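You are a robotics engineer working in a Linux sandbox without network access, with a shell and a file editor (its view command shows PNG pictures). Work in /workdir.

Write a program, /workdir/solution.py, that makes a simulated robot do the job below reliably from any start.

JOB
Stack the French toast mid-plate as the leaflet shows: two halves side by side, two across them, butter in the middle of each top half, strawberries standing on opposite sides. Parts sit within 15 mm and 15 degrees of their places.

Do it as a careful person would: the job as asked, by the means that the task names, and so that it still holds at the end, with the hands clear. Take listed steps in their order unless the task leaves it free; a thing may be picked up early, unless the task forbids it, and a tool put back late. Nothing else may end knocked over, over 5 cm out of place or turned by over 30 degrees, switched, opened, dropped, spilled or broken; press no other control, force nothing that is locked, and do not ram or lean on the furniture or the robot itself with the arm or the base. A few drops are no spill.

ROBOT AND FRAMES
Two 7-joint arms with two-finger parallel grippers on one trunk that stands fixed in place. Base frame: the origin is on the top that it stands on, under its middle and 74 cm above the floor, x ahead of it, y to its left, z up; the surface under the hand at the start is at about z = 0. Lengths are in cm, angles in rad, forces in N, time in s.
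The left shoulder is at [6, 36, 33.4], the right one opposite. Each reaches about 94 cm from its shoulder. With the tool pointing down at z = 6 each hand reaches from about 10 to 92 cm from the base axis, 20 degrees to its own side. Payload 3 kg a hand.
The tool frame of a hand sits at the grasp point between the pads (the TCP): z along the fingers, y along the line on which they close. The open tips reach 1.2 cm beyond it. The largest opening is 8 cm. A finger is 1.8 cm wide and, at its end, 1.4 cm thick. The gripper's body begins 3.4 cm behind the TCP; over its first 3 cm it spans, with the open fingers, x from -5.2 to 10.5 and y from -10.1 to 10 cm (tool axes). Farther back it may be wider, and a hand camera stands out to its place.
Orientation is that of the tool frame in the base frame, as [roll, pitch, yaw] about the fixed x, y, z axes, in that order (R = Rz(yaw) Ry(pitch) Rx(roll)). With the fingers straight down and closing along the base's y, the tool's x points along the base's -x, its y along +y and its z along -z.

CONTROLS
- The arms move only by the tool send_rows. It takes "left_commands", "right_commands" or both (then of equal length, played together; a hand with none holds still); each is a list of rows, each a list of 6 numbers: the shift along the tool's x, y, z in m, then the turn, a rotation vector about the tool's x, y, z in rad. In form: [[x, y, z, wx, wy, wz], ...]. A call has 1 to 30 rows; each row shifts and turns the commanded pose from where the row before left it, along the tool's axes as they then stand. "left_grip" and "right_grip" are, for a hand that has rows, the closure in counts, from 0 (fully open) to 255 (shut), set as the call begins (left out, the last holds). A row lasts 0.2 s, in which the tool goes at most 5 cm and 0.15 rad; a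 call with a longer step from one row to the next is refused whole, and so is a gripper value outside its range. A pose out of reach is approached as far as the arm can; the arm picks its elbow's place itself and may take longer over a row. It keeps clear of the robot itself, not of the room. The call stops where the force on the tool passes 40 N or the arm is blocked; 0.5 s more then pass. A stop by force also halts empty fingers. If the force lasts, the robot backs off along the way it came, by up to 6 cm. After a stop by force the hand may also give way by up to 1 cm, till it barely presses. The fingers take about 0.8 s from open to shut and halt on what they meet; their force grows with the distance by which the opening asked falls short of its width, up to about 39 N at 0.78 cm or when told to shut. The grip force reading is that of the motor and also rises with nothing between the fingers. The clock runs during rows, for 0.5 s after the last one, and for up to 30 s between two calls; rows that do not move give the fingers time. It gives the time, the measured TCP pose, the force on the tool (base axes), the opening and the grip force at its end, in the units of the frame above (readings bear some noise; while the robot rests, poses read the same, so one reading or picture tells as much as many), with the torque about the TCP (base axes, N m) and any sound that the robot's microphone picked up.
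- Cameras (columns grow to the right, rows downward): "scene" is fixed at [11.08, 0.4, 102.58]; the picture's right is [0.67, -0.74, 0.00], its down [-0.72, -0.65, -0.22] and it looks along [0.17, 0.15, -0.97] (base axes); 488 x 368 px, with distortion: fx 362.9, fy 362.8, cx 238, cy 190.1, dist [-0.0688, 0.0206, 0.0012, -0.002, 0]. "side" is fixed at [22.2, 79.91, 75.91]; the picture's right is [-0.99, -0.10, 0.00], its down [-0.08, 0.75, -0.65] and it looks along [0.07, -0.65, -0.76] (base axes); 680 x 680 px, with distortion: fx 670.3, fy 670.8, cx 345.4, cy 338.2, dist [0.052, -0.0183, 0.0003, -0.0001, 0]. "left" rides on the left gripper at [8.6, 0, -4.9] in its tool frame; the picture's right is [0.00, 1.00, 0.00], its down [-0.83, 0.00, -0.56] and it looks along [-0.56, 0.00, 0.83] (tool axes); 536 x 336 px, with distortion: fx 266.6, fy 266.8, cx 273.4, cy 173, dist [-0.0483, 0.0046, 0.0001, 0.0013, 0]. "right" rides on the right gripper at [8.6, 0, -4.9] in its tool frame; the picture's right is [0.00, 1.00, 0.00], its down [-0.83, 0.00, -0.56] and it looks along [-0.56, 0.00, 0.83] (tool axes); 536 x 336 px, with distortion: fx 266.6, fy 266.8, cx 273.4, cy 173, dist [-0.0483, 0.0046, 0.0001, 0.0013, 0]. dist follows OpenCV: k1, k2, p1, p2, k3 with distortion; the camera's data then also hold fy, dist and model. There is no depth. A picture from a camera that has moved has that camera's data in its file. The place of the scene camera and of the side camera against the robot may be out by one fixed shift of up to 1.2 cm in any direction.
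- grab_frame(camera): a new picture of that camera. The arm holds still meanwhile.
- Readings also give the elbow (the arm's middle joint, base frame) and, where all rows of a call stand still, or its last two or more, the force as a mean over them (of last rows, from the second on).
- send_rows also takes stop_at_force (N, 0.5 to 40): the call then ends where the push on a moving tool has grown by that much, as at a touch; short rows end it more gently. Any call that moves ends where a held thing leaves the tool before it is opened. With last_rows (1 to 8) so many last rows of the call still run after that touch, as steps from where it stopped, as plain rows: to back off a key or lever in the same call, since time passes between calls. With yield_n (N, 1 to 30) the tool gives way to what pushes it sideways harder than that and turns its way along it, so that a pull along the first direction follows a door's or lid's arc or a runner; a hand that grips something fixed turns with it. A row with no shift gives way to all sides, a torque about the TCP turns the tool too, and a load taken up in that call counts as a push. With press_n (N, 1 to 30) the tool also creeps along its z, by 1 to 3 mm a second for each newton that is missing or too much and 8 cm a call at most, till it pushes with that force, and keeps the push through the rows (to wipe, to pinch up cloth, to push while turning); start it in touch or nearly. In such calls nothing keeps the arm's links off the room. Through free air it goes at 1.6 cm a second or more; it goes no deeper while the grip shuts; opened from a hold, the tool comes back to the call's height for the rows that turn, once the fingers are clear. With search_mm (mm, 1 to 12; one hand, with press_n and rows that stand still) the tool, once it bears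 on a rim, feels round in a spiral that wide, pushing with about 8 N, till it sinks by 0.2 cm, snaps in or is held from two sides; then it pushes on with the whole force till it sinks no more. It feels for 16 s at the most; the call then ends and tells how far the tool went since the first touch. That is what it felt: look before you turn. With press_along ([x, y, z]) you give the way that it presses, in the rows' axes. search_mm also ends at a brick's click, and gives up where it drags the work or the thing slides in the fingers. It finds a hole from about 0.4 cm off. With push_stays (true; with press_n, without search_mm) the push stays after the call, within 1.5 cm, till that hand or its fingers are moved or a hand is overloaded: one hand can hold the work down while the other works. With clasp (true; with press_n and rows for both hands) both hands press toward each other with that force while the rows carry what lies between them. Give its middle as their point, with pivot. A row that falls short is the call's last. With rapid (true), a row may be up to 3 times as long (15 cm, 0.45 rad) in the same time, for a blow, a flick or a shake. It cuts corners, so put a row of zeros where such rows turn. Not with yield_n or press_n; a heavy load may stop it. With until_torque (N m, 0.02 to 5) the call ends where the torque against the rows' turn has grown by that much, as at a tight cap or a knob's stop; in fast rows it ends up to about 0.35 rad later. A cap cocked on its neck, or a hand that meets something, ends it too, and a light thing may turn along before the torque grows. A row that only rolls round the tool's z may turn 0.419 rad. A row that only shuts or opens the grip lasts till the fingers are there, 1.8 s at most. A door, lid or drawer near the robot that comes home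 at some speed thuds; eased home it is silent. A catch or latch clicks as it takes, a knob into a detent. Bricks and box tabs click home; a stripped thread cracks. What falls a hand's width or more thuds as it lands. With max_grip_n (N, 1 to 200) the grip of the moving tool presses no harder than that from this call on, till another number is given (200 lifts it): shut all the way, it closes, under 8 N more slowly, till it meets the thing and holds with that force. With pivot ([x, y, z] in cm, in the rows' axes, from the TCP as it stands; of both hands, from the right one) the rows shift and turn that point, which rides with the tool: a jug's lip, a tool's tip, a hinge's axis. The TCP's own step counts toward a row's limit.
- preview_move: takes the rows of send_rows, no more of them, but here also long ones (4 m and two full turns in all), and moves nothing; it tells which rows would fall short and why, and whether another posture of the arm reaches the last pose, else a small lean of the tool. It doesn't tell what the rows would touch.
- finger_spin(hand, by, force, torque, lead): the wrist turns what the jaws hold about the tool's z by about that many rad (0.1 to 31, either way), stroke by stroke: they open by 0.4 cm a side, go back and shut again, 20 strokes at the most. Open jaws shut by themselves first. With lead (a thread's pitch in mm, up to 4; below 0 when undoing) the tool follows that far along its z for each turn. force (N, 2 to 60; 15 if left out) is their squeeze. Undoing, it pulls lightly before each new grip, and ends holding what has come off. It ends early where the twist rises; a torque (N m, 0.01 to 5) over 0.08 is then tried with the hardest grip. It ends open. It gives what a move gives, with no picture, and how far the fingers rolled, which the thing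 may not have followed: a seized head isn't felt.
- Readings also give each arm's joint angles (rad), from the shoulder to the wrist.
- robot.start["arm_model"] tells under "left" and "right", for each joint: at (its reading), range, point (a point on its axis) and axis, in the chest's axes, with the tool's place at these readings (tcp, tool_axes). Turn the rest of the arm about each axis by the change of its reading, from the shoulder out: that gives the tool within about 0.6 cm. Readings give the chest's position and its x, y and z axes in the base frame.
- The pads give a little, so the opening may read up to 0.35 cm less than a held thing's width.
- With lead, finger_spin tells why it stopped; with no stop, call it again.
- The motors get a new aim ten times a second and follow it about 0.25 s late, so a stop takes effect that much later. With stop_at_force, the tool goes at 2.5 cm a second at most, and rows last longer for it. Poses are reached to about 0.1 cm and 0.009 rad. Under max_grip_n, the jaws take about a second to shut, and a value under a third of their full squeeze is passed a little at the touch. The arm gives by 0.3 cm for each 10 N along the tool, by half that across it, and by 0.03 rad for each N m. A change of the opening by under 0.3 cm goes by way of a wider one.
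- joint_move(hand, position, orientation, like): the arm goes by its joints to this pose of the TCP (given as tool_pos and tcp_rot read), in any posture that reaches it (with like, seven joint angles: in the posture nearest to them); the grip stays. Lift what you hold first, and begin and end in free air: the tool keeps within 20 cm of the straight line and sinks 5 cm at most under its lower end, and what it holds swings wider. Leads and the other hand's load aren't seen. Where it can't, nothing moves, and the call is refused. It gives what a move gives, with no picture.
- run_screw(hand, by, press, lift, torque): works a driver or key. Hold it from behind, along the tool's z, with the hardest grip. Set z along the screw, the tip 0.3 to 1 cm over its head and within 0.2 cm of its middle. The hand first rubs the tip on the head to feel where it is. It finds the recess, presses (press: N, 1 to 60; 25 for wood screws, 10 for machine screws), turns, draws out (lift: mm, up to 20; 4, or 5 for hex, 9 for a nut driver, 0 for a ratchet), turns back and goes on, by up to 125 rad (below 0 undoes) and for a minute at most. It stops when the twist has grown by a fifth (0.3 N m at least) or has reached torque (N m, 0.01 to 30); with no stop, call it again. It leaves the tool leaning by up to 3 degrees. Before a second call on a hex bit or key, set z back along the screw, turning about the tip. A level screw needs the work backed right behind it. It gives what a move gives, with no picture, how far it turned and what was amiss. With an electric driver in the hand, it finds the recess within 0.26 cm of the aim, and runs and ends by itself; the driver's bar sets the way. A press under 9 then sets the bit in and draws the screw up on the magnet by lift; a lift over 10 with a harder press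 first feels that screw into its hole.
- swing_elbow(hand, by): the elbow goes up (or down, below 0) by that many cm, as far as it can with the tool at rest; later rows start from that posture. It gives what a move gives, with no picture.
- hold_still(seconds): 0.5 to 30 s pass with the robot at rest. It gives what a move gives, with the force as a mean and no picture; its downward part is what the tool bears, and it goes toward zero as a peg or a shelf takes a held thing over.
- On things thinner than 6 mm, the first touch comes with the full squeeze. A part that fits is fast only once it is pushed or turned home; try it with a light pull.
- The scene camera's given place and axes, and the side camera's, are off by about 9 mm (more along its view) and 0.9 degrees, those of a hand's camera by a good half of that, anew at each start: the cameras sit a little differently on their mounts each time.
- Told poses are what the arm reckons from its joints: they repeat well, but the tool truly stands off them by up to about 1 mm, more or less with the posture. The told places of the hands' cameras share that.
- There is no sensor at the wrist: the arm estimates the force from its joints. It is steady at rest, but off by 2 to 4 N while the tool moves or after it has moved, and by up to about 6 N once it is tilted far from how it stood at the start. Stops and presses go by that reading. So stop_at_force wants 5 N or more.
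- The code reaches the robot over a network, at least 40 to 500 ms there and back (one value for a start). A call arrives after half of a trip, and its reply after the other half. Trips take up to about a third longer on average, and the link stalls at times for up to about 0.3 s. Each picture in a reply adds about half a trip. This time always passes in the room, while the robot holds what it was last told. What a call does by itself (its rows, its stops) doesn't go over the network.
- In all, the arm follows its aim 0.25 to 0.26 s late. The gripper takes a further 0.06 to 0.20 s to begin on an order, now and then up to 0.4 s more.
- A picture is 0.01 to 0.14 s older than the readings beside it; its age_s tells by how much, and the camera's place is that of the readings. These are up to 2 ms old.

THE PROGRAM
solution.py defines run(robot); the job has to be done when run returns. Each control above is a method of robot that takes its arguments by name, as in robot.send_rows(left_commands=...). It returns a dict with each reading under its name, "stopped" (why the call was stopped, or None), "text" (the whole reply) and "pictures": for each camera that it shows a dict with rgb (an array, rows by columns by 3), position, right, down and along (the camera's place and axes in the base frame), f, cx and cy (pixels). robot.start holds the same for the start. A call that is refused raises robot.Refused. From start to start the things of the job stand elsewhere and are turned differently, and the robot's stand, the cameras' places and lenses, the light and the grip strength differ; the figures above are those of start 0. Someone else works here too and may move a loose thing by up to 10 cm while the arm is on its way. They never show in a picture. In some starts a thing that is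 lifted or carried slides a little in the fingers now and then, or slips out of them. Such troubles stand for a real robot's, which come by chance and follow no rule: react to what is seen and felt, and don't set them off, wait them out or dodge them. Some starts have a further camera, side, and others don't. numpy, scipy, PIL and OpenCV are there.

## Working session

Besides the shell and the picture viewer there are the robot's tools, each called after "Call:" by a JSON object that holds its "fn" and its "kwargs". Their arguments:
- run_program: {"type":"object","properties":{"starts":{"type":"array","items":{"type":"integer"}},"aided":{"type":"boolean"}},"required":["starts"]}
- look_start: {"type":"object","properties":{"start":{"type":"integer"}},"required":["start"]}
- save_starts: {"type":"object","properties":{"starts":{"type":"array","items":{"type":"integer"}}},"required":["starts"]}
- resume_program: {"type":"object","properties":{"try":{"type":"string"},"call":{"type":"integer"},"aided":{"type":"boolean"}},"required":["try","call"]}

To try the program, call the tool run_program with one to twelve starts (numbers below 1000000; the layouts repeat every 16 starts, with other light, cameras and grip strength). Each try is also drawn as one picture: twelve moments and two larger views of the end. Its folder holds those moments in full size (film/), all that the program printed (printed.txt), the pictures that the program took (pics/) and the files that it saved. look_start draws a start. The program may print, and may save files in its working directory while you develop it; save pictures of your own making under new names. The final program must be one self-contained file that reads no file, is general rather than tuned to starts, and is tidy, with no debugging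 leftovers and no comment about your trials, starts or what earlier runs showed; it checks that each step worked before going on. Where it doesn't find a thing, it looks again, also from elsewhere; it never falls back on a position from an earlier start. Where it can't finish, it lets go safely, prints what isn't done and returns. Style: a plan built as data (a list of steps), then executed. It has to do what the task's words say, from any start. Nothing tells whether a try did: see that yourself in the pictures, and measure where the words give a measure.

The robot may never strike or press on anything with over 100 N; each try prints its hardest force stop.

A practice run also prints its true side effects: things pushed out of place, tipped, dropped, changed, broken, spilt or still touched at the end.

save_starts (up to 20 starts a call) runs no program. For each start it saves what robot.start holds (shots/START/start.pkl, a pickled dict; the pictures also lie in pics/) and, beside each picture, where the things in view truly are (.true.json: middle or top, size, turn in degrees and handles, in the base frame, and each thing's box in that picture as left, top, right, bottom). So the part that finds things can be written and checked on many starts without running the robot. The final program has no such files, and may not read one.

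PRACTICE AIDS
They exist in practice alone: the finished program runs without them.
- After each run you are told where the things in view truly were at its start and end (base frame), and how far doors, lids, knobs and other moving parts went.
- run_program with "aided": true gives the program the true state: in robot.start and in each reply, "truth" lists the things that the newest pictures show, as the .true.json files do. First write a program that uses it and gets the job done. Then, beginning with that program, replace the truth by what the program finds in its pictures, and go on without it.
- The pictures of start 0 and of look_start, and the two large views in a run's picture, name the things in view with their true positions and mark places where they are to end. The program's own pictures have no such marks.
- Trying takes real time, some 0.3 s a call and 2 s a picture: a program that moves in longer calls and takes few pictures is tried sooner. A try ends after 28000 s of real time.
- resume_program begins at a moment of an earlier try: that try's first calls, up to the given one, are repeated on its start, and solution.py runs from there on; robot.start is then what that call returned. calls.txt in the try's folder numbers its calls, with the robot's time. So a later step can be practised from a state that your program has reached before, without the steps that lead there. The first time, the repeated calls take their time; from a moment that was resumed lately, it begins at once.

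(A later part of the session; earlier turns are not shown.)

```bash
cd /workdir; python3 dev/dig.py 027; cat src/p1_basics.py src/p2_arm.py src/p3_things.py
```

```text
== 027_start800003 cpu 89 wall 674 calls 468 pics 98
STEP lay butter on the left top half 0
 CARRY right butter [18.35 -8.83 1.81] y38 l8 gap 4.9/3.18 -> [23. -7. 2.] y60 l32 tcp [18.42 -8.78 2.81] [23.24 -6.58 3.28]
STEP stand a strawberry on the left 0
 CARRY left strawberry [ 24.06 -25.47 1.41] y-90 l0 gap 4.9/3.18 -> [ 29. -17.5 2.61] y-90 l0 tcp [ 24.06 -24.71 2.25] [ 29. -16.74 3.53]
STEP stand a strawberry on the left 1
 CARRY left strawberry [ 29.08 -17.43 2.61] y92 l-38 gap 4.9/3.18 -> [ 29. -16. 3.] y-30 l54 tcp [ 29.06 -17.04 3.33] [ 29.61 -16.35 2.9 ]
 TROUBLE stopped in row 25 (left hand): the held thing left the tool; the commanded pose is now the measured one
 TROUBLE stopped in row 3 (left hand): the held thing left the tool; the commanded pose is now the measured one
STEP stand a strawberry on the left 2
 obs 55 NEW strawb [ 28.85 -15.9 3. ] yaw -13 tilt 0 d 0.10 
== 027_start800004 cpu 85 wall 687 calls 471 pics 102
STEP set down the near bottom half 0
 TROUBLE stopped in row 24 (left hand): the held thing left the tool; the commanded pose is now the measured one
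 obs 5 NEW toast [35.75 20.63 5.45] yaw 83 tilt 25 d 0.45 
STEP set down the near bottom half 1
 obs 7 DENIED toast [34.11 27.09 1.6 ] yaw 47 tilt 0 d 0.28 moved 0.91
STEP set down the right top half 0
 obs 23 fit toast [35.55 20.52 4.15] yaw 80 tilt 0 d 0.49 moved 1.32
STEP stand a strawberry on the right 0
 obs 48 DENIED board [ 26.16 -23.1 0.6 ] yaw 180 tilt 0 d 0.36 moved 0.04
STEP stand a strawberry on the left 0
 CARRY left strawberry [ 16.16 -18.74 1.41] y180 l-8 gap 4.9/3.18 -> [ 27.5 -17.5 2.61] y180 l-8 tcp [ 17.01 -18.74 2.25] [ 28.34 -17.5 3.53]
STEP stand a strawberry on the left 1
 CARRY left strawberry [ 27.38 -17.55 2.61] y177 l50 gap 4.9/3.18 -> [ 26. -17.5 3. ] y-150 l-38 tcp [ 27.68 -17.56 3.24] [ 26.56 -17.18 3.07]
 SURPRISE inspect 0.38 [90, 91] seen 96 unseen 0 bad 0 shift [ 0.43 0.31 -0.08] strawb [ 26. -17.5 3. ] yaw -60 tilt 0 d 0.00
STEP stand a strawberry on the left 2
 SURPRISE inspect 0.24 [96, 97] seen 92 unseen 4 bad 0 shift [-0.06 -0.32 -0.1 ] strawb [27.01 13.21 2.3 ] yaw 135 tilt 0 d 0.00
== 027_start800006 cpu 78 wall 622 calls 440 pics 96
STEP lay butter on the right top half 0
 SURPRISE confirm 1.00 [61] seen 48 unseen 0 bad 48 shift [ 0.01 -0.02 -0. ] butter [ 27.81 -17.28 0.8 ] yaw 2 tilt 0 d 0.10
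 TROUBLE the butter does not seem to be where it was
STEP lay butter on the right top half 1
 SURPRISE inspect 1.00 [62, 63] seen 96 unseen 0 bad 96 shift [ 0.03 -0.02 -0.01] butter [ 27.81 -17.28 0.8 ] yaw 2 tilt 0 d 0.10
 obs 37 NEW butter [ 19.81 -11.9 0.8 ] yaw 1 tilt 0 d 0.12 
 obs 37 GONE butter [ 27.81 -17.28 0.8 ] yaw 2 tilt 0 d 0.10
STEP lay butter on the right top half 2
 SURPRISE confirm 0.25 [69] seen 48 unseen 0 bad 12 shift [ 0.1 0.02 -0.14] butter [ 19.82 -11.9 0.8 ] yaw 1 tilt 0 d 0.12
STEP lay butter on the left top half 0
 TROUBLE the left hand cannot get there in any way
 CARRY right butter [ 32.29 -39.52 1.3 ] y-84 l39 gap 4.3/2.60 -> [ 36.5 -44.5 0.8] y90 l-30 tcp [ 32.34 -39.9 2.17] [ 36.5 -45.17 1.9 ]
== 027_start800009 cpu 85 wall 608 calls 439 pics 94
STEP lay butter on the left top half 0
 CARRY left strawberry [ 21.83 -27.76 3. ] y180 l0 gap 4.9/3.16 -> [ 24.5 -20.5 3. ] y180 l0 tcp [ 21.83 -27.76 2.8 ] [ 24.5 -20.5 2.88]
STEP lay butter on the left top half 1
 CARRY left butter [ 16.47 -32.71 1.3 ] y178 l-30 gap 8.0/2.60 -> [ 35. -17.5 0.8] y-120 l45 tcp [ 18.05 -30.57 2.33] [ 34.7 -18.03 2.86]
STEP lay butter on the left top half 2
 SURPRISE confirm 0.23 [77] seen 48 unseen 0 bad 11 shift [-0.11 -0.05 -0.13] butter [ 34.97 -17.76 0.8 ] yaw 62 tilt 0 d 0.12
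== 027_start800012 cpu 81 wall 656 calls 442 pics 95
STEP lay butter on the left top half 0
 obs 40 DENIED board [ 26.18 -42.98 0.6 ] yaw -0 tilt 0 d 0.28 moved 0.03
STEP stand a strawberry on the right 0
 CARRY left strawberry [ 24.39 -30.92 1.41] y73 l32 gap 5.1/3.36 -> [20. -2.5 1.41] y-150 l32 tcp [ 24.66 -31.36 2.16] [20.11 -2. 2.24]
STEP stand a strawberry on the right 1
 CARRY left strawberry [19.91 -2.39 1.41] y74 l-34 gap 4.9/3.21 -> [23. 0.5 1.8] y-150 l50 tcp [20.17 -2.04 2.15] [22.24 0.25 1.85]
 SURPRISE inspect 0.74 [79, 80] seen 96 unseen 0 bad 0 shift [-1.05 -0.12 -0.03] strawb [23. 0.5 1.8] yaw 121 tilt 0 d 0.00
== 027_start800013 cpu 83 wall 666 calls 464 pics 100
STEP set down the left top half 1
 SURPRISE confirm 0.24 [46] seen 44 unseen 4 bad 1 shift [-0.27 0.13 -0.16] toast [16.44 11.77 1.1 ] yaw 125 tilt 0 d 0.26
 SURPRISE inspect 0.25 [48, 49] seen 50 unseen 46 bad 0 shift [-0.34 0.07 -0.08] toast [ 31.23 -12.45 3.8 ] yaw -0 tilt 0 d 0.00
STEP lay butter on the left top half 0
 CARRY right butter [ 17.48 -49.25 1.36] y8 l39 gap 4.3/2.60 -> [ 27.5 -62.5 0.8] y-30 l45 tcp [ 17.86 -49.2 2.3 ] [ 27.91 -62.74 2.1 ]
STEP stand a strawberry on the left 0
 CARRY right strawberry [ 22.61 -55.53 1.41] y101 l-30 gap 4.9/3.18 -> [ 30.5 -49. 3. ] y-120 l58 tcp [ 22.52 -55.08 2.17] [ 30.11 -49.68 2.91]
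 SURPRISE inspect 0.53 [90, 91] seen 96 unseen 0 bad 0 shift [-0.41 -0.64 0.02] strawb [ 30.5 -49. 3. ] yaw 150 tilt 0 d 0.00
== 027_start816012 cpu 90 wall 637 calls 465 pics 100
STEP set down the near bottom half 0
 obs 5 NEW strawb [ 32.06 -40.27 3. ] yaw 14 tilt 0 d 0.16 
STEP set down the far bottom half 0
 SURPRISE confirm 0.83 [19] seen 48 unseen 0 bad 36 shift [ 0.91 -0.76 0.07] toast [28.66 12.78 1.6 ] yaw 44 tilt 0 d 0.14
 TROUBLE the toast half does not seem to be where it was
STEP set down the right top half 0
 obs 21 DENIED toast [30.98 10.87 1.6 ] yaw 42 tilt 0 d 0.23 moved 3.00
STEP lay butter on the left top half 0
 # 310 joint_move REFUSED it found no way there; nothing moved
STEP stand a strawberry on the right 0
 CARRY right strawberry [ 24.44 -30.87 1.41] y75 l39 gap 5.1/3.37 -> [ 32. -59.5 1.41] y-30 l39 tcp [ 24.74 -31.24 2.12] [ 31.57 -59.69 2.2 ]
STEP stand a strawberry on the left 0
 CARRY right strawberry [ 32.01 -59.57 1.41] y-2 l50 gap 4.9/3.18 -> [ 30.5 -49. 3. ] y120 l-38 tcp [ 31.71 -59.56 2.04] [ 30.82 -49.56 3.07]
 SURPRISE inspect 0.42 [90, 91] seen 96 unseen 0 bad 0 shift [ 0.23 -0.56 0.01] strawb [ 30.5 -49. 3. ] yaw -150 tilt 0 d 0.00
== 027_start832012 cpu 98 wall 749 calls 471 pics 100
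STEP lay butter on the left top half 0
 # 292 joint_move REFUSED it found no way there; nothing moved
 SURPRISE confirm 1.00 [67] seen 48 unseen 0 bad 48 shift [-0.01 -0.01 -0. ] butter [ 14.83 -26.87 0.8 ] yaw 2 tilt 0 d 0.13
 TROUBLE the butter does not seem to be where it was
STEP lay butter on the left top half 1
 obs 42 DENIED board [ 26.21 -43. 0.6 ] yaw -0 tilt 0 d 0.29 moved 0.03
STEP stand a strawberry on the right 0
 CARRY left strawberry [ 24.45 -31.05 1.41] y74 l32 gap 5.1/3.36 -> [20. -2.5 1.41] y-150 l32 tcp [ 24.72 -31.48 2.16] [20.11 -2. 2.24]
 SURPRISE inspect 0.23 [78, 79] seen 96 unseen 0 bad 0 shift [-0.21 -0.23 -0.11] strawb [20. -2.5 1.41] yaw -30 tilt 108 d 0.00
STEP stand a strawberry on the right 1
 CARRY left strawberry [19.76 -2.75 1.41] y75 l-34 gap 4.9/3.21 -> [23. 0.5 1.8] y-150 l50 tcp [20.02 -2.39 2.15] [22.24 0.25 1.85]
 SURPRISE inspect 0.69 [84, 85] seen 96 unseen 0 bad 0 shift [-0.96 -0.18 -0.11] strawb [23. 0.5 1.8] yaw 121 tilt 0 d 0.00
"""Stack French toast on the plate as the leaflet shows.

Lengths are in cm and poses in the robot's base frame. The hand cameras find the things, a small planner chooses
hand, grasp and path for each move, and each part is looked at again once it has been set down.
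"""
from collections import Counter
from collections.abc import Callable
from contextlib import suppress
from dataclasses import dataclass, field, replace
from itertools import chain, islice

import cv2
import numpy as np
from scipy import ndimage
from scipy.spatial.transform import Rotation

HANDS = ("left", "right")
X, Y, UP = np.eye(3)


# ---------------------------------------------------------------- geometry

def unit(v):
    return v / np.maximum(np.linalg.norm(v, axis=-1, keepdims=True), 1e-9)


def dot(a, b):
    return (a * b).sum(-1)


def apply(R, v):
    return (R @ v[..., None])[..., 0]


def inverse(R):
    return np.swapaxes(R, -1, -2)


def spin(axis, angle):
    """Rotation matrices about one unit axis by any array of angles (rad)."""
    k = np.cross(np.eye(3), axis)
    angle = np.asarray(angle, float)[..., None, None]
    return np.eye(3) + np.sin(angle) * k + (1 - np.cos(angle)) * (k @ k)


def turn(axis, degrees):
    return spin(axis, np.radians(degrees))


def from_vector(v):
    return Rotation.from_rotvec(np.array(v, float)).as_matrix()


def to_vector(R):
    return Rotation.from_matrix(R).as_rotvec()


def turn_size(R):
    return np.arccos(np.clip((np.trace(R, axis1=-2, axis2=-1) - 1) / 2, -1, 1))


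def between(a, b):
    """The shortest rotation that takes direction a to direction b."""
    axis = np.cross(a, b)
    return spin(unit(axis) if np.linalg.norm(axis) > 1e-8 else X, np.arctan2(np.linalg.norm(axis), a @ b))


def tool_turn(yaw, lean=0.0):
    """Fingers down, turned by yaw and leant about the closing line (above 0 lifts the camera), in degrees."""
    return turn(UP, yaw) @ np.diag([-1.0, 1.0, -1.0]) @ turn(Y, lean)


def lattice(*axes):
    return np.stack(np.meshgrid(*axes, indexing="ij"), -1).reshape(-1, len(axes)).astype(float)


def rings(profile, count):
    """Points of a body of revolution from its (radius, height) pairs."""
    angles = np.linspace(0, 2 * np.pi, count, endpoint=False)
    return np.array([(r * np.cos(a), r * np.sin(a), z) for r, z in profile for a in angles])


def rounded_box(size, radius):
    directions = unit(lattice([0, 1], [0, 1], [0, 1])[1:])
    corner = np.array(size) / 2 - radius + radius * directions
    return (lattice([-1, 1], [-1, 1], [-1, 1])[:, None] * corner).reshape(-1, 3)


def box_distance(points, centre, R, half):
    d = np.abs((points - centre) @ R) - half
    return np.linalg.norm(np.maximum(d, 0), axis=-1) + np.minimum(d.max(-1), 0)


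def column_distance(points, centre, radius, low, high):
    out = np.hypot(points[..., 0] - centre[0], points[..., 1] - centre[1]) - radius
    over = np.maximum(points[..., 2] - high, low - points[..., 2])
    return np.hypot(np.maximum(out, 0), np.maximum(over, 0)) + np.minimum(np.maximum(out, over), 0)


def dish_distance(points, centre, profile):
    """Signed distance to the upper surface of a round dish with this (radius, height) profile."""
    rz = np.stack([np.hypot(points[..., 0] - centre[0], points[..., 1] - centre[1]), points[..., 2]], -1)
    nearest = np.inf
    for a, b in zip(profile, profile[1:]):
        share = np.clip((rz - a) @ (b - a) / ((b - a) @ (b - a)), 0, 1)
        nearest = np.minimum(nearest, np.linalg.norm(rz - a - share[..., None] * (b - a), axis=-1))
    return np.where(rz[..., 1] < np.interp(rz[..., 0], *profile.T, right=-np.inf), -nearest, nearest)


# ---------------------------------------------------------------- the robot's shape and kinematics

CAMERA_AT = np.array([8.6, 0.0, -4.9])
CAMERA_ALONG = unit(np.array([-0.56, 0.0, 0.83]))
TIP = 1.2
FINGER_HALF_WIDTH = 0.9
WIDEST = 8.0
FINGER = np.vstack([lattice([-0.9, 0, 0.9], [0, 0.7, 1.4], [TIP]), lattice([-0.9, 0, 0.9], [0, 1.45], [0.4, -0.5]),
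                    lattice([-1.0, 0, 1.0], [1.9], [-1.4]), lattice([-1.2, 0, 1.2], [2.3], [-2.4])])
HAND_BODY = np.vstack([
    lattice([-1.7, 0, 1.7], np.linspace(-9.6, 9.6, 13), [-3.4]),
    lattice([-2.3, 2.3], np.linspace(-10.1, 10.1, 11), [-4.8]),
    lattice([-2.6, 2.6], np.linspace(-10.1, 10.1, 7), [-7.5, -10.0]),
    lattice([-5.2, -4.1, -3.0], [-1.7, 0, 1.7], [-4.5]), lattice([-5.2], [-1.7, 1.7], [-6.5, -8.5]),
    *(lattice([x], [-1.3, 0, 1.3], [z]) for x, z in ((5.0, -6.3), (7.1, -5.3), (8.75, -4.2), (10.5, -6.4)))])
LINK_RADII = np.array([5.5, 6.5, 6.0, 7.0, 5.5, 5.5, 7.5, 7.0, 7.5])
# Postures with a stretched or far-swung elbow or a flipped wrist are left out.
PLAIN_JOINTS = np.array([[-2.6, -2, -1.7, 0.6, -2.0, -1, -4], [2.6, 2, 1.7, 4, 2.0, 4, 4]])
JOINT_MARGIN = np.array([0.1, 0.15, 0.15, 0.03, 0.12, 0.08, 0.12])
JOINT_COMFORT = np.array([0.5, 0.6, 0.5, 0.15, 0.5, 0.4, 0.5])
NO_WAY = 100.0


def finger_points(gap):
    """Points of both fingers in the tool frame, for any array of openings."""
    one = FINGER + np.asarray(gap, float)[..., None, None] / 2 * Y
    return np.concatenate([one, one * [1, -1, 1]], -2)


def hand_points(p, R, gap):
    fingers = finger_points(np.broadcast_to(gap, len(p)))
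    local = np.concatenate([fingers, np.broadcast_to(HAND_BODY, (len(p), *HAND_BODY.shape))], 1)
    return p[:, None] + local @ inverse(R)


def angle_about(axis, u, v):
    return np.arctan2(np.cross(u, v) @ axis, dot(u, v) - (u @ axis) * (v @ axis))


def two_turns(a, b, u, v):
    """Both pairs of angles about the axes a and b that take u to v, on a new first axis; NaN where there is none."""
    ab, av, bu = a @ b, v @ a, u @ b
    along_a, along_b = (ab * bu - av) / (ab * ab - 1), (ab * av - bu) / (ab * ab - 1)
    rest = (dot(u, u) - along_a ** 2 - along_b ** 2 - 2 * along_a * along_b * ab) / (1 - ab * ab)
    across = np.sqrt(np.where(rest >= 0, rest, np.nan))
    middle = along_a[..., None] * a + along_b[..., None] * b + np.stack([across, -across])[..., None] * np.cross(a, b)
    return angle_about(a, middle, v), angle_about(b, u, middle)


class Arm:
    """Kinematics of one arm from the robot's own model; all methods work on arrays of poses or postures."""

    def __init__(self, start, hand):
        model = start["arm_model"][hand]
        chest, axes = np.array(start["chest position"]), np.array(start["chest axes"])
        self.at = np.array(model["at"])
        self.low, self.high = np.clip(np.array(model["range"]).T, *PLAIN_JOINTS)
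        self.points = chest + np.array(model["point"]) @ axes
        self.axes = unit(np.array(model["axis"]) @ axes)
        self.tcp = chest + np.array(model["tcp"]) @ axes
        self.tool = Rotation.from_matrix((np.array(model["tool_axes"]) @ axes).T).as_matrix()
        self.base = self.points[0, :2]

    def frames(self, q):
        """Tool position and orientation, and a point and the axis of each joint."""
        R, t = np.tile(np.eye(3), (len(q), 1, 1)), np.zeros((len(q), 3))
        points, axes = [], []
        for point, axis, angle in zip(self.points, self.axes, (q - self.at).T):
            points.append(R @ point + t)
            axes.append(R @ axis)
            R = R @ spin(axis, angle)
            t = points[-1] - R @ point
        return R @ self.tcp + t, R @ self.tool, np.stack(points, 1), np.stack(axes, 1)

    def link_balls(self, q):
        """Centres of balls of LINK_RADII that cover the arm from the hand to the elbow."""
        p, R, points, axes = self.frames(q)
        back, elbow, wrist = -R[:, :, 2], points[:, 3], points[:, 4]
        return np.stack([p + 13 * back, p + 18 * back, p + 25 * back, wrist, wrist + 6 * axes[:, 5],
                         wrist - 6 * axes[:, 5], 0.7 * wrist + 0.3 * elbow, 0.4 * wrist + 0.6 * elbow, elbow], 1)

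    def strain(self, q):
        """Cost of postures: it grows near the joints' ends and with a swung elbow, and leaps beyond the ends."""
        margin = np.minimum(q - self.low, self.high - q)
        cost = (np.maximum(1 - margin / JOINT_COMFORT, 0) ** 2).sum(-1) + 0.6 * q[..., 2] ** 2 + 0.08 * q[..., 4] ** 2
        return np.nan_to_num(cost + NO_WAY * (margin < JOINT_MARGIN).any(-1), nan=np.inf)

    def postures(self, p, R):
        """The easiest posture for each tool pose and its cost, from a coarse and a fine sweep of the last joint."""
        q, _ = self.solve(p, R, np.linspace(self.low[6] + 0.15, self.high[6] - 0.15, 30))
        return self.solve(p, R, q[:, 6:] + np.linspace(-0.12, 0.12, 9))

    def solve(self, p, R, last_joint):
        """Closed-form inverse kinematics: the easiest posture among those with the given values of the last joint."""
        a, shoulder, elbow, wrist = self.axes, self.points[0], self.points[3], self.points[4]
        last = last_joint - self.at[6]
        whole = (R @ self.tool.T)[:, None]
        six = whole @ spin(a[6], -last)
        reach = p[:, None] + whole @ (self.points[6] - self.tcp) + six @ (wrist - self.points[6]) - shoulder
        fore, upper = wrist - elbow, shoulder - elbow
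        cosine = (fore @ fore + upper @ upper - dot(reach, reach)) / (2 * np.linalg.norm(fore) * np.linalg.norm(upper))
        folded = angle_about(a[3], fore, upper)
        fourth = folded - np.sign(folded) * np.arccos(np.where(np.abs(cosine) <= 1, cosine, np.nan))
        fifth, sixth = two_turns(a[4], a[5], -apply(inverse(six), reach), spin(a[3], -fourth) @ upper - fore)
        three = six @ spin(a[5], -sixth) @ spin(a[4], -fifth) @ spin(a[3], -fourth)
        first, second = two_turns(a[0], a[1], a[2], three @ a[2])
        third = angle_about(a[2], a[1], spin(a[1], -second) @ spin(a[0], -first) @ three @ a[1])
        q = self.at + np.stack(np.broadcast_arrays(first, second, third, fourth, fifth, sixth, last), -1)
        middle = (self.low + self.high) / 2
        q = (q - middle + np.pi) % (2 * np.pi) - np.pi + middle
        cost = self.strain(q) + np.maximum(12 - reach[..., 2] - shoulder[2], 0) ** 2
        q, cost = np.moveaxis(q, 2, 0).reshape(len(p), -1, 7), np.moveaxis(cost, 2, 0).reshape(len(p), -1)
        best = np.arange(len(p)), cost.argmin(1)
        return np.nan_to_num(q[best]), cost[best]

    def follow(self, q, ps, Rs):
        """Postures along a row of close tool poses, moving the joints as little as will do; None where one ends."""
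        q, postures = np.array([q], float), []
        for p, R in zip(ps, Rs):
            for _ in range(2):
                at, facing, points, axes = (item[0] for item in self.frames(q))
                error = np.concatenate([(p - at) / 30, to_vector(R @ facing.T)])
                jacobian = np.hstack([np.cross(axes, at - points) / 30, axes]).T
                q = q + jacobian.T @ np.linalg.solve(jacobian @ jacobian.T + 1e-4 * np.eye(6), error)
            if np.linalg.norm(error) > 0.03 or self.strain(q)[0] >= NO_WAY:
                return None
            postures.append(q[0])
        return np.array(postures)


def densify(poses, step=2.5, angle=0.12):
    """Poses along straight lines through the given ones, no further apart than step and angle; without the first."""
    ps, Rs = [], []
    for (p, R), (p_next, R_next) in zip(poses, poses[1:]):
        swing = to_vector(R.T @ R_next)
        count = int(np.ceil(max(np.linalg.norm(p_next - p) / step, np.linalg.norm(swing) / angle, 1e-3)))
        share = np.arange(1, count + 1)[:, None] / count
        ps.append(p + share * (p_next - p))
        Rs.append(R @ from_vector(share * swing))
    return np.concatenate(ps), np.concatenate(Rs)


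# ---------------------------------------------------------------- the things and the room they take

WORK_AREA = np.array([(7.0, -72.0), (49.0, 68.0)])
LEAFLET_FOOT = 52.0
CLOTH_HEIGHT = 3.0


@dataclass(frozen=True, eq=False)
class Kind:
    name: str
    count: int
    size: np.ndarray
    shape: np.ndarray           # points about its middle whose hull is the thing
    symmetry: float             # degrees about its upright axis after which it looks the same; 0 if it is round
    tilts: tuple = (0,)         # degrees of tilt at which it rests on a level floor
    props: tuple = ()           # and about which when propped on an edge
    profile: np.ndarray = None  # (radius, height) of the upper side of a dish


def block(name, count, size, corner, *turns):
    return Kind(name, count, np.array(size), rounded_box(size, corner), *turns)


def dish(name, profile):
    radius, height = np.max(profile, 0)
    shape = rings([(radius, height / 2 - 0.3), (0.7 * radius, -height / 2)], 72)
    return Kind(name, 1, np.array([2 * radius, 2 * radius, height]), shape, 0, profile=np.array(profile))


PLATE = dish("plate", [(0, 0.5), (9.8, 0.5), (11.6, 2.1), (12.79, 2.1), (12.8, 0)])
PAN = dish("pan", [(0, 0.5), (11.6, 0.5), (14.0, 4.3), (15.19, 4.3), (15.2, 0)])
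BOARD = block("board", 1, (14.0, 18.0, 1.2), 0.05, 180)
TOAST = block("toast half", 4, (9.9, 4.9, 2.2), 0.45, 180)
BUTTER = block("butter", 2, (2.6, 2.6, 1.6), 0.15, 90, (0, 90), (35,))
BERRY_PROFILE = [(1.1, -1.8), (1.42, -1.5), (1.58, -1.1), (1.59, -0.6), (1.48, 0), (1.05, 1.05), (0.7, 1.5), (0.35, 1.8)]
BERRY = Kind("strawberry", 2, np.array([3.2, 3.2, 3.6]), rings(BERRY_PROFILE, 20), 0, (0, 108))
GROUND = (PLATE, PAN, BOARD)
PARTS = (TOAST, BUTTER, BERRY)


@dataclass(eq=False)
class Thing:
    kind: Kind
    p: np.ndarray
    R: np.ndarray
    doubt: float = 0.0                         # how ill it matches its views
    views: list = field(default_factory=list)  # those that show it as it lies now

    @property
    def tilt(self):
        return np.degrees(np.arccos(np.clip(self.R[2, 2], -1, 1)))

    @property
    def yaw(self):
        return np.degrees(np.arctan2(self.R[1, 0], self.R[0, 0]))

    @property
    def upright(self):
        return self.tilt < 8 or self.kind is not BERRY and self.tilt > 172

    @property
    def bottom(self):
        return self.points()[:, 2].min()

    @property
    def on_toast(self):
        return self.bottom > 2.4

    def at_rest(self):
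        """The nearest orientation in which it would lie on a level floor."""
        axis = self.R[:, 2]
        if self.kind is BERRY:
            tilt = np.radians(min(self.kind.tilts, key=lambda tilt: abs(tilt - self.tilt)))
            return between(axis, np.sin(tilt) * unit(axis * [1, 1, 0] + 1e-6 * X) + np.cos(tilt) * UP) @ self.R
        axis = max(self.R.T if 90 in self.kind.tilts else [axis], key=lambda v: abs(v[2]))
        return between(axis * np.sign(axis[2]), UP) @ self.R

    def points(self):
        return self.p + self.kind.shape @ self.R.T

    def distance(self, points):
        if self.kind.profile is not None:
            return dish_distance(points, self.p, self.kind.profile)
        if self.kind is not BERRY:
            return box_distance(points, self.p, self.R, self.kind.size / 2)
        ends = [np.linalg.norm(points - self.p - z * self.R[:, 2], axis=-1) - r for z, r in ((-0.65, 1.65), (0.6, 1.25))]
        return np.minimum(*ends)


@dataclass
class Scene:
    """What is known of the table."""
    bases: list
    things: list = field(default_factory=list)
    clutter: np.ndarray = field(default_factory=lambda: np.full((1, 1), 99.0))  # distance to cloths and such, by cm
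    balks: list = field(default_factory=list)                                    # (arm, pose) that did not work
    working: Arm = None                                                          # the arm that is over the table

    def all(self, *kinds):
        return [thing for thing in self.things if thing.kind in kinds]

    def without(self, thing):
        return replace(self, things=[other for other in self.things if other is not thing])

    def has_room(self, thing):
        """Whether a thing could be there without being deep inside another."""
        return all(other.distance(thing.p + 0.6 * thing.kind.shape @ thing.R.T).min() > -0.3 for other in self.things)

    def props(self, part):
        """Whether something reaches up under a part on the ground, so that it could lie aslant."""
        inner = part.p + (lattice(*[np.linspace(-0.5, 0.5, 7)] * 3) * part.kind.size) @ part.R.T
        raised = inner[inner[:, 2] > part.bottom + 0.5]
        return not part.on_toast and any(
            other.distance(raised).min() < 0.25 and other.distance(raised - 0.5 * UP).min() < -0.1 for other in self.things)

    def floors(self, p, reach=1.2):
        """Heights of what could bear a part over this point, from the lowest up."""
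        heights = [0.0]
        for thing in self.all(*GROUND, TOAST):
            if thing.kind.profile is not None:
                heights[0] = max(heights[0], np.interp(np.linalg.norm((p - thing.p)[:2]), *thing.kind.profile.T))
            elif thing.distance(np.append(p[:2], thing.p[2])) < reach:
                heights.append(thing.p[2] + thing.kind.size[2] / 2)
        return sorted(heights)

    def clutter_distance(self, points):
        cell = np.clip(np.round(points[..., :2] - WORK_AREA[0]).astype(int), 0, np.array(self.clutter.shape) - 1)
        return self.clutter[cell[..., 0], cell[..., 1]]

    def clearances(self, points):
        """Signed distances of points to the table, the robot's stand, the leaflet, cloths and each thing, in rows."""
        x, z = points[..., 0], points[..., 2]
        stand = [box_distance(points, np.array([-1.0, 0, 5]), np.eye(3), np.array([7.0, 3, 5])),
                 column_distance(points, (0, 0), 5.0, -1, 6), column_distance(points, (-1, 0), 3.0, -1, 150)]
        for base in self.bases:
            stand += [column_distance(points, base, 6.3, -1, 40), column_distance(points, base, 12.0, 26, 41),
                      column_distance(points, base, 9.1, -1, 13.5), column_distance(points, base - [2.5, 0], 10.0, -1, 2.5)]
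        cloths = np.maximum(np.maximum(self.clutter_distance(points), z - CLOTH_HEIGHT), 0) + 0.45
        rows = [z, np.min(stand, 0) - 1.0, 0.85 * (LEAFLET_FOOT + 0.5 * np.minimum(z, 26) - x), cloths]
        return np.array(rows + [thing.distance(points) for thing in self.things])

    def lets_slide(self, part, shift):
        """Whether a part could slide so far along its floor and keep clear of all else, or no nearer than it is now."""
        body = part.points() + np.linspace(0, 1, 8)[:, None, None] * shift
        body[..., 2] = np.maximum(body[..., 2], part.bottom + 0.4)
        rooms = self.without(part).clearances(body).min(-1)
        return (rooms > np.minimum(rooms[:, :1] - 0.1, 0.2)).all()

    def link_clearance(self, arm, q):
        """Least room between the arm's links and the things, for each posture; the robot itself minds its stand."""
        rows = self.clearances(arm.link_balls(q)) - LINK_RADII
        rows[1] += 3.0
        return rows.min((0, 2))
```

```bash
cd /workdir; cat src/p5_plan.py
```

```text
# ---------------------------------------------------------------- choosing grasps, paths and viewpoints

TIP_ROOM = 0.25    # between the fingertips and the floor
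SET_DOWN = 0.08    # between a part and the floor as it is let go
LIFT = 2.5         # how far the hand goes straight up from a part
LET_GO = 0.6       # by how much the fingers open then
WAIST = {TOAST: np.zeros(3), BUTTER: np.zeros(3), BERRY: -0.8 * UP}
SETTLES = {TOAST: 30, BUTTER: 36, BERRY: 27}  # degrees of tilt from which a part comes to rest the right way up
AWKWARD = 3.0      # cost of a grasp from which less usual ones are considered
BATCH = 500        # poses judged at a time, to spare memory
PAD = lattice(np.linspace(-0.75, 0.75, 6), [0], np.linspace(-0.45, 1.05, 6))
FINGER_ENDS = np.tile(FINGER[:, 2] > -1, 2)
LEANS = np.array([-42, -38, -34, -30, -24, -16, -8, 0, 8, 16, 24, 32, 39, 45, 50, 54, 58, 62])


def shifted(pose, by):
    return pose[0] + by, pose[1]


def pressure(room, ample, least, weight=1.0):
    """Cost of having less than ample room, summed over the first axis; no way with less than the least."""
    return weight * (np.maximum(1 - room / ample, 0) ** 2).sum(0) + NO_WAY * (room < least).any(0)


def crowding(scene, p, R, gap):
    """Cost of hand poses by how near the fingers and the hand's body come to things."""
    gap, cost = np.broadcast_to(gap, len(p)), np.zeros(len(p))
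    for batch in (slice(first, first + BATCH) for first in range(0, len(p), BATCH)):
        fingers, body = np.split(scene.clearances(hand_points(p[batch], R[batch], gap[batch])), [2 * len(FINGER)], -1)
        cost[batch] = pressure(fingers.min(-1), 0.7, 0.12) + pressure(body.min(-1), 1.5, 0.27, 1.5)
    return cost


def effort(scene, arm, p, R, cost, lifts=(0.0, LIFT + 0.5)):
    """Adds the strain on the arm at these poses and above them; also gives the postures at the last lift."""
    stretch = np.maximum(np.linalg.norm(p[:, :2] - arm.base, axis=1) - 55, 0) / 20
    crossing = np.clip(-0.1 * np.sign(arm.base[1]) * p[:, 1] - 0.4, 0, 1.5) * np.clip(2.6 - 0.1 * p[:, 0], 0, 1)
    cost = cost + 0.3 * stretch ** 2 + 0.8 * crossing + 0.15 * (arm is not scene.working)
    strikes = np.zeros(len(p))
    for at, facing in (pose for balked, pose in scene.balks if balked is arm):
        away, askew = dot(p - at, p - at), turn_size(R @ facing.T) ** 2
        cost += 2.5 * np.exp(-away / 18 ** 2 - askew)
        strikes += 1.0 * (away + 600 * askew < 2.25) + (away + 20 * askew < 0.06)
    cost += NO_WAY * (strikes > 1)
    postures = np.zeros((len(p), 7))
    for lift in lifts:
        open_ = np.flatnonzero(cost < NO_WAY)
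        if len(open_):
            postures[open_], strain = arm.postures(p[open_] + lift * UP, R[open_])
            cost[open_] += strain / len(lifts) + NO_WAY * (strain >= NO_WAY)
            cost[open_] += pressure(scene.link_clearance(arm, postures[open_])[None], 3.0, 0.0, 0.8)
    return cost, postures


def passable(scene, arm, q, poses, gap, load=np.zeros((0, 3)), room=1.0):
    """The posture after going through these poses with this much room, or as much as both ends have; else None."""
    ps, Rs = densify(poses, step=1.5)
    ps, Rs = np.vstack([poses[0][0], ps]), np.concatenate([poses[0][1][None], Rs])
    points = np.concatenate([hand_points(ps, Rs, gap), ps[:, None] + load @ inverse(Rs)], 1)
    rooms = scene.clearances(points).min(-1)
    if (rooms < np.minimum(np.minimum(rooms[:, :1], rooms[:, -1:]) - 0.15, room)).any():
        return None
    qs = arm.follow(q, *densify(poses))
    if qs is None:
        return None
    links = scene.link_clearance(arm, qs)
    return qs[-1] if links.min() >= min(links[0] - 0.3, 0.3) else None


def routes(arm, start, goal, q_start, q_goal):
    """Ways between two poses: the straight one, and the curve that evenly moving joints would give."""
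    yield [goal]
    share = np.linspace(0, 1, int(np.abs(q_goal - q_start).max() / 0.25) + 3)[1:-1]
    ps, Rs, *_ = arm.frames(q_start + share[:, None] * (q_goal - q_start))
    ps[:, 2] = start[0][2] + share * (goal[0][2] - start[0][2])
    yield [*zip(ps, Rs), goal]


def raised(scene, arm, pose, height):
    """The pose lifted to this height, and aside if the arm or the hand needs that; with its posture."""
    outward = unit(np.append(pose[0][:2] - arm.base, 0))
    aside = np.vstack([np.array([0, 2, 4, 7, 11, -4])[:, None] * outward, 2 * X, 4 * X, -4 * X])
    ps = pose[0] + max(height - pose[0][2], 0) * UP + aside
    Rs = np.tile(pose[1], (len(ps), 1, 1))
    cost = crowding(scene, ps, Rs, WIDEST) + 0.06 * np.linalg.norm((ps - pose[0])[:, :2], axis=1)
    cost, postures = effort(scene, arm, ps, Rs, cost, lifts=(0.0,))
    return (ps[cost.argmin()], pose[1]), postures[cost.argmin()]


def row_ways(scene, arm, start, q, goal, posture, gap):
    """Clear paths for an empty hand that end in about as good a posture as this, the lowest first."""
    for height in (0, 13, 19, 26):
        (up, q_up), (over, q_over) = (raised(scene, arm, pose, height) if pose[0][2] < height else (pose, joints)
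                                      for pose, joints in ((start, q), (goal, posture)))
        for way in routes(arm, up, over, q_up, q_over):
            end = passable(scene, arm, q, [start, up, *way, goal], gap, room=2.0)
            if end is not None and arm.strain(end) < arm.strain(posture) + 0.5 and abs(end[6] - posture[6]) < 1.2:
                yield [up, *way, goal]


def swing_ways(scene, arm, start, goal):
    """Poses and postures high over the table, from the start to the goal, between which the joints may move freely."""
    hub = np.array([33, 0.8 * arm.base[1], 0]), tool_turn(0)
    for height in (18, 25, 33):
        for poses in ((start, goal), (start, hub, goal)):
            stops = [raised(scene, arm, pose, height) for pose in poses]
            qs = np.concatenate([np.linspace(a[1], b[1], 25) for a, b in zip(stops, stops[1:])])
            if np.delete(scene.clearances(hand_points(*arm.frames(qs)[:2], WIDEST)), 1, 0).min() > 5.0:
                yield stops


@dataclass
class Grasp:
    hand: str
    p: np.ndarray
    R: np.ndarray
    lean: float
    gap: float    # the opening on the way down
    width: float  # of the part between the fingers
    aside: float  # how far the closing fingers slide the part, along their line
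    cost: float

    @property
    def pose(self):
        return self.p, self.R


def closing_yaws(part):
    """Yaws of the tool at which level fingers would meet the part squarely, each with a cost for how askew."""
    if part.kind is BERRY and part.upright:
        return [(yaw, 0.0) for yaw in range(0, 360, 15)]
    if part.kind is BERRY:
        across = np.degrees(np.arctan2(part.R[1, 2], part.R[0, 2]))
        return [(across + side + off, 0.025 * abs(off)) for side in (0, 180) for off in (-30, -12, 0, 12, 30)]
    axes = [part.R[:, 1]] if part.kind is TOAST and abs(part.R[2, 1]) < 0.7 else part.R.T[1 * (part.kind is TOAST):]
    return [(np.degrees(np.arctan2(axis[1], axis[0])) + side, 2 * abs(axis[2]))
            for axis in axes if abs(axis[2]) < 0.7 for side in (90, 270)]


def grasps(scene, arms, part):
    """The ways to take hold of a part, best first: about its middle or, if that is hard, by an edge or off-centre."""
    lifts, shifts = [0] if part.kind is BERRY else [0, 0.4, 0.8], [0, -1.6, 1.6] if part.kind is TOAST else [0]
    square = closing_yaws(part)
    diagonal = [(yaw + 45, 1.5) for yaw, _ in square if part.kind is BUTTER and part.upright]
    found = grasps_with(scene, arms, part, square + diagonal, lattice(lifts, shifts, [0], [1.7, 1.0]))
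    if part.kind is not TOAST and min([grasp.cost for grasp in found] + [NO_WAY]) > AWKWARD:
        steps, asides = np.arange(0, 1.3, 0.17), [0] if part.kind is BERRY else [0, -1, 1, -2.2, 2.2]
        found += grasps_with(scene, arms, part, square, lattice(steps, steps, asides, [1.0]))
    return sorted(found, key=lambda grasp: grasp.cost)


def grasps_with(scene, arms, part, yaws, offsets):
    """Grasps of these yaws, all leans and these offsets: upward, toward the hand, along the closing line, and the play."""
    which, lean, offset = lattice(range(len(yaws)), LEANS, range(len(offsets))).T
    (yaw, askew), (lift, shift, aside, play) = np.array(yaws)[which.astype(int)].T, offsets[offset.astype(int)].T
    R = tool_turn(yaw, lean)
    backward = np.where(lean < 0, -1, 1)[:, None] * np.cross(R[:, :, 1], UP)
    p = part.p + part.R @ WAIST[part.kind] + shift[:, None] * backward - 0.6 * R[:, :, 2]
    tips = (p[:, None] + FINGER @ inverse(R))[..., 2].min(1)
    rise = np.maximum(part.bottom + TIP_ROOM - tips, 0) + lift
    p = p + rise[:, None] * UP
    depths = -part.distance(p[:, None] + PAD @ inverse(R)) - 0.9 * (part.kind is BERRY)
    touch = np.clip(0.5 + depths / 0.3, 0, 1).mean(1)
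    p = p + aside[:, None] * R[:, :, 1]
    width = np.ptp(R[:, :, 1] @ part.points().T, axis=1)
    gap = np.minimum(width + play + 2 * np.abs(aside), WIDEST)
    cost = askew + 1.2 * rise ** 2 + 0.5 * (lean / 45) ** 2 + 0.4 * np.abs(shift) + 0.5 * np.abs(aside)
    cost += pressure(touch[None], 0.5, 0.1, 6) + NO_WAY * (rise + tips > part.points()[:, 2].max() - 0.65)
    open_ = cost < NO_WAY
    cost[open_] += NO_WAY * (scene.clearances(p[open_, None] + HAND_BODY[::-8] @ inverse(R[open_])).min((0, 2)) < 0.2)
    open_ = cost < NO_WAY
    cost[open_] += crowding(scene, p[open_], R[open_], gap[open_])
    sliding = (cost < NO_WAY) & (aside != 0)
    cost[sliding] += NO_WAY * (crowding(scene.without(part), p[sliding], R[sliding], width[sliding]) >= NO_WAY)
    slides, slide = np.unique((aside[:, None] * R[:, :, 1]).round(2), axis=0, return_inverse=True)
    cost += np.array([0.0 if scene.lets_slide(part, shift) else 2.0 for shift in slides])[slide.ravel()]
    cost[np.argsort(cost)[900:]] = NO_WAY
    costs = {hand: effort(scene, arm, p, R, cost)[0] for hand, arm in arms.items()}
    return [Grasp(hand, p[i], R[i], lean[i], gap[i], width[i], aside[i], costs[hand][i])
            for hand in arms for i in np.flatnonzero(costs[hand] < NO_WAY)]


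def in_tool(part, grasp):
    """The part's pose in the tool frame, once it is held."""
    return Thing(part.kind, (part.p - grasp.p) @ grasp.R + grasp.aside * Y, grasp.R.T @ part.R)


def tilts_when_held(held, R):
    cosine = (R @ held.R)[..., 2, 2]
    return np.degrees(np.arccos(np.clip(cosine if held.kind is BERRY else np.abs(cosine), -1, 1)))


def resting_spots(scene, arm, part):
    """Free level spots for setting a part down on the way, on the table, the board or the pan; with their costs."""
    radius = part.kind.size[0] / 2 + 0.9
    ring = rings([(radius, 0)], 12)
    spots = lattice(np.arange(14, 40, 1.5), np.arange(-64, 56, 1.5), [0])
    reach = np.linalg.norm(spots[:, :2] - arm.base, axis=1)
    cost = 0.025 * np.linalg.norm(spots - part.p, axis=1) + (np.maximum(np.abs(reach - 46) - 10, 0) / 12) ** 2
    for other in scene.all(PLATE, *PARTS):
        room = np.linalg.norm((spots - other.p)[:, :2], axis=1) - other.kind.size[0] / 2 - radius
        cost += pressure(room[None], 4.0, 0.5)
    cost += pressure(scene.clearances(spots + 3 * UP)[1:2], 17.0, 6.0, 2)
    for pan in scene.all(PAN):
        cost += np.linalg.norm((spots - pan.p)[:, :2], axis=1) < PAN.size[0] / 2
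    chosen = []
    for i in np.argsort(cost):
        if cost[i] < NO_WAY and len(chosen) < 14 and all(np.linalg.norm((spots[i] - p)[:2]) > 4 for p, _ in chosen):
            floors = [max(scene.floors(point, reach=0)) for point in spots[i] + ring]
            if np.ptp(floors) < 0.05 and floors[0] < 1.5 and (floors[0] or scene.clutter_distance(spots[i]) > radius + 1):
                chosen.append((spots[i] + floors[0] * UP, cost[i]))
    return chosen


def releases(scene, arm, part, grasp, spots, turns, cost):
    """Tool poses that set the held part down with its middle over each spot (on its floor); with their costs."""
    held = in_tool(part, grasp)
    lowest = (held.points() @ inverse(turns))[..., 2].min(1)
    tips = (FINGER @ inverse(turns))[..., 2].min(1)
    height = np.maximum(SET_DOWN - lowest, 0.8 * TIP_ROOM - tips)
    p = spots - (turns @ held.p) * [1, 1, 0] + height[:, None] * UP
    cost = cost + crowding(scene, p, turns, grasp.width + LET_GO) + 3 * (height + lowest - SET_DOWN) ** 2
    body = p[:, None] + held.points()[::3] @ inverse(turns)
    body[..., 2] = np.maximum(body[..., 2], spots[:, None, 2] + 0.5)
    cost += NO_WAY * (scene.clearances(body).min((0, 2)) < 0.05)
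    cost[np.argsort(cost)[250:]] = NO_WAY
    cost += 0.04 * turn_size(turns @ grasp.R.T)
    cost = effort(scene, arm, p, turns, cost)[0]
    best = best_of_each([i for i in np.argsort(cost)[:60] if cost[i] < NO_WAY], lambda i: tuple(spots[i]), 3)
    return [(grasp.cost + cost[i], grasp, (p[i], turns[i])) for i in best]


def best_of_each(options, key, count):
    """The first few options of each sort."""
    seen, chosen = Counter(), []
    for option in options:
        seen[key(option)] += 1
        if seen[key(option)] <= count:
            chosen.append(option)
    return chosen


def direct_options(scene, arms, part, choices, spots, yaw):
    """Grasps and releases that take an upright part to one of these spots, the first by preference."""
    which, more = lattice(range(len(spots)), np.arange(0, 360, part.kind.symmetry or 15)).T
    options = []
    for grasp in best_of_each(choices, lambda grasp: (grasp.hand, grasp.lean), 2):
        if part.kind is BERRY or abs(grasp.R[:, 1] @ part.R[:, 2]) < 0.5:
            turns = turn(UP, yaw - part.yaw + more) @ grasp.R
            options += releases(scene, arms[grasp.hand], part, grasp, spots[which.astype(int)], turns, 1.0 * which)
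    return options


def staging_options(scene, arms, part, choices, righting):
    """Grasps and releases that take a part to a free spot, either righting it or leaving it as it lies."""
    def leans(grasp):
        if not righting:
            return [(grasp.lean, 0.0)]
        tilts = tilts_when_held(in_tool(part, grasp), tool_turn(0, LEANS))
        return [(lean, 2.5 * (tilt / SETTLES[part.kind]) ** 3) for lean, tilt in zip(LEANS, tilts)
                if tilt <= SETTLES[part.kind]]

    def promise(grasp):
        return grasp.cost + min(cost + 0.1 * max(-30 - lean, lean - 48, 0) for lean, cost in leans(grasp))

    spots = {hand: resting_spots(scene, arm, part) for hand, arm in arms.items()}
    useful = sorted((grasp for grasp in choices if leans(grasp) and spots[grasp.hand]), key=promise)
    options = []
    for grasp in best_of_each(best_of_each(useful, lambda g: (g.hand, g.lean), 1), lambda g: g.hand, 4):
        ways = [(spot, yaw, lean, spot_cost + lean_cost) for spot, spot_cost in spots[grasp.hand]
                for yaw in range(0, 360, 30) for lean, lean_cost in sorted(leans(grasp), key=lambda item: abs(item[0]))[:4]]
        places, yaws, tips, costs = map(np.array, zip(*ways))
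        options += releases(scene, arms[grasp.hand], part, grasp, places, tool_turn(yaws, tips), costs)
    return options


@dataclass
class Move:
    """One move of a part, by carrying it or by pushing it."""
    part: Thing
    hand: str
    gap: float
    hover: tuple
    posture: np.ndarray  # at the hover
    path: list           # from the first touch of the part to the last
    result: Thing        # the part after it
    width: float = None  # between the fingers; None for a push


def way_in(scene, arm, pose, gap):
    """A pose above this one, its posture, and the posture after coming down from there (None if blocked)."""
    hover, posture = raised(scene, arm, pose, pose[0][2] + 7.5)
    return hover, posture, passable(scene, arm, posture, [hover, shifted(pose, LIFT * UP), pose], gap)


def connect(scene, arm, part, grasp, release):
    """The move with the lowest clear path from a grasp to a release, or None."""
    rest, held = scene.without(part), in_tool(part, grasp)
    load = held.points()[::2]
    hover, posture, q = way_in(scene, arm, grasp.pose, grasp.gap)
    if q is None:
        return None
    result = Thing(part.kind, release[0] + release[1] @ held.p, release[1] @ held.R)
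    result.R = result.at_rest()
    result.p[2] += rest.floors(result.p)[-1] - result.bottom
    for height in (4.5, 6.0, 7.5, 9.0, 11.0, 14.0):
        if height < max(grasp.p[2], release[0][2]) + LIFT:
            continue
        lifted, over = shifted(grasp.pose, LIFT * UP), shifted(release, LIFT * UP)
        (start, q_start), (goal, q_goal) = (raised(rest, arm, pose, height) for pose in (lifted, over))
        for way in routes(arm, start, goal, q_start, q_goal):
            path = [grasp.pose, lifted, start, *way, over, release]
            ends = np.array([p + np.vstack([load, HAND_BODY]) @ R.T for p, R in (start, goal)])
            if np.delete(rest.clearances(ends), [1, 3], 0).min() > 1.3 and all(
                    passable(rest, arm, at, poses, grasp.width, load, room) is not None
                    for at, poses, room in ((q_start, [start, *way], 1.3), (q, path, 0.2))):
                return Move(part, grasp.hand, grasp.gap, hover, posture, path, result, grasp.width)
    return None


def carries(scene, arms, part, options, alike):
    """The best of these options that have a clear path, with no more than so many to the same place."""
    options = best_of_each(sorted(options, key=lambda option: option[0]), lambda o: tuple(o[2][0] // 3), alike)
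    moves = (connect(scene, arms[grasp.hand], part, grasp, release) for _, grasp, release in options[:14])
    return filter(None, moves)


def pushes(scene, arms, part, goal, direction):
    """Moves that slide a part along a direction till it lies as the goal does: with both fingers, or one's back."""
    rest, across = scene.without(part), np.cross(UP, direction)
    quarter, lean = lattice(range(4), LEANS).T
    R = tool_turn(np.degrees(np.arctan2(direction[1], direction[0])) + 90 * quarter, lean)
    gap = np.where(quarter % 2, 0, np.clip(np.ptp(goal.points() @ across) - 3.6, 0, 5))
    ends = finger_points(gap)[:, FINGER_ENDS] @ inverse(R)
    middle = (part.p * [1, 1, 0] - (ends @ across).mean(1)[:, None] * across
              + (part.bottom + 0.45 - ends[..., 2].min(1))[:, None] * UP)
    start, end = (middle + (((thing.points() - part.p) @ direction).min() - (ends @ direction).max(1) - run_up)[:, None]
                  * direction for thing, run_up in ((part, 0.8), (goal, 0)))
    cost = crowding(scene, start, R, gap) + crowding(rest, end, R, gap) + (lean / 20) ** 2 + 2 * (quarter % 2)
    cost += NO_WAY * (R[:, :, 2] @ direction < -0.01)
    costs = {hand: effort(scene, arm, end, R, cost)[0] for hand, arm in arms.items()}
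    for cost, hand, i in sorted((cost, hand, i) for hand in arms for i, cost in enumerate(costs[hand]))[:10]:
        path = [(start[i], R[i]), (end[i], R[i])]
        hover, posture, q = way_in(scene, arms[hand], path[0], gap[i])
        if cost < NO_WAY and q is not None and passable(rest, arms[hand], q, path, gap[i], room=0.15) is not None:
            yield Move(part, hand, gap[i], hover, posture, path, goal)


def shoves(scene, arms, part):
    """Pushes that slide a part into the open."""
    sides = [unit(axis * [1, 1, 0]) for axis in part.R.T if abs(axis[2]) < 0.7]
    for length in (3.0, 5.0, 7.5):
        for direction in sides + [-side for side in sides]:
            if scene.lets_slide(part, length * direction):
                goal = Thing(part.kind, part.p + length * direction, part.R)
                yield from islice(pushes(scene, arms, part, goal, direction), 1)


def advances(scene, arms, part, spots, yaw):
    """Moves that bring a part to one of the spots or, if it is not upright, right it."""
    choices, rest = grasps(scene, arms, part), scene.without(part)
    if part.upright:
        return carries(scene, arms, part, direct_options(rest, arms, part, choices, spots, yaw), 14)
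    return carries(scene, arms, part, staging_options(rest, arms, part, choices, righting=True), 3)


def stagings(scene, arms, part):
    """Moves that take a part, as it lies, to a free spot."""
    return carries(scene, arms, part, staging_options(scene.without(part), arms, part, grasps(scene, arms, part), False), 1)


def detours(scene, arms, part, spots, yaw, loose):
    """Moves of a part, or of a loose one in its way, after which it can be advanced, or picked up if it now cannot."""
    def freed(scene, part):
        return any(advances(scene, arms, part, spots, yaw)) or stuck and any(stagings(scene, arms, part))

    stuck = not any(stagings(scene, arms, part))
    near = (other for other in loose if other is not part and np.linalg.norm(other.p - [part.p, spots[0]], axis=1).min() < 16)
    blockers = (other for other in near if freed(scene.without(other), part))
    for move in chain(islice(stagings(scene, arms, part), 5), shoves(scene, arms, part),
                      chain.from_iterable(islice(stagings(scene, arms, other), 8) for other in blockers)):
        after = replace(scene, things=[move.result if thing is move.part else thing for thing in scene.things])
        if freed(after, move.result if move.part is part else part):
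            yield move


def viewpoints(scene, arms, joints, target, distance, earlier):
    """Hands, tool poses and postures that show a point from about this far, unlike the earlier views; the best first."""
    yaw, lean, aside, far = lattice(range(0, 360, 20), [0, 12, 23, 34], [-0.33, 0, 0.33], [1.0, 1.3]).T
    R = tool_turn(yaw, lean)
    sight = (distance * far)[:, None] * apply(R, unit(CAMERA_ALONG + aside[:, None] * Y))
    p = target - sight - R @ CAMERA_AT
    line = target + 1.5 * UP - np.linspace(0.1, 1, 10)[:, None, None] * sight
    cost = 1.5 * (far - 1) + 0.3 * np.abs(aside) + 4.0 * (1 + unit(sight)[:, 2])
    cost += 2.0 * (scene.clearances(line).min((0, 1)) < 1.0)
    cost += pressure(scene.clearances(hand_points(p, R, WIDEST)).min(-1), 5.0, 2.5)
    for view in earlier:
        cost += 3.0 * np.maximum(1 - np.linalg.norm(unit(sight) - unit(target - view.p), axis=1) / 0.7, 0)
    found = []
    for hand in joints:
        costs, postures = effort(scene, arms[hand], p, R, cost, lifts=(0.0,))
        costs += 0.2 * np.linalg.norm(postures - joints[hand], axis=1) + 0.6 * (arms[hand] is not scene.working)
        found += [(costs[i], hand, (p[i], R[i]), postures[i]) for i in np.argsort(costs)[:6] if costs[i] < NO_WAY]
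    return [way[1:] for way in sorted(found, key=lambda way: way[0])]
```

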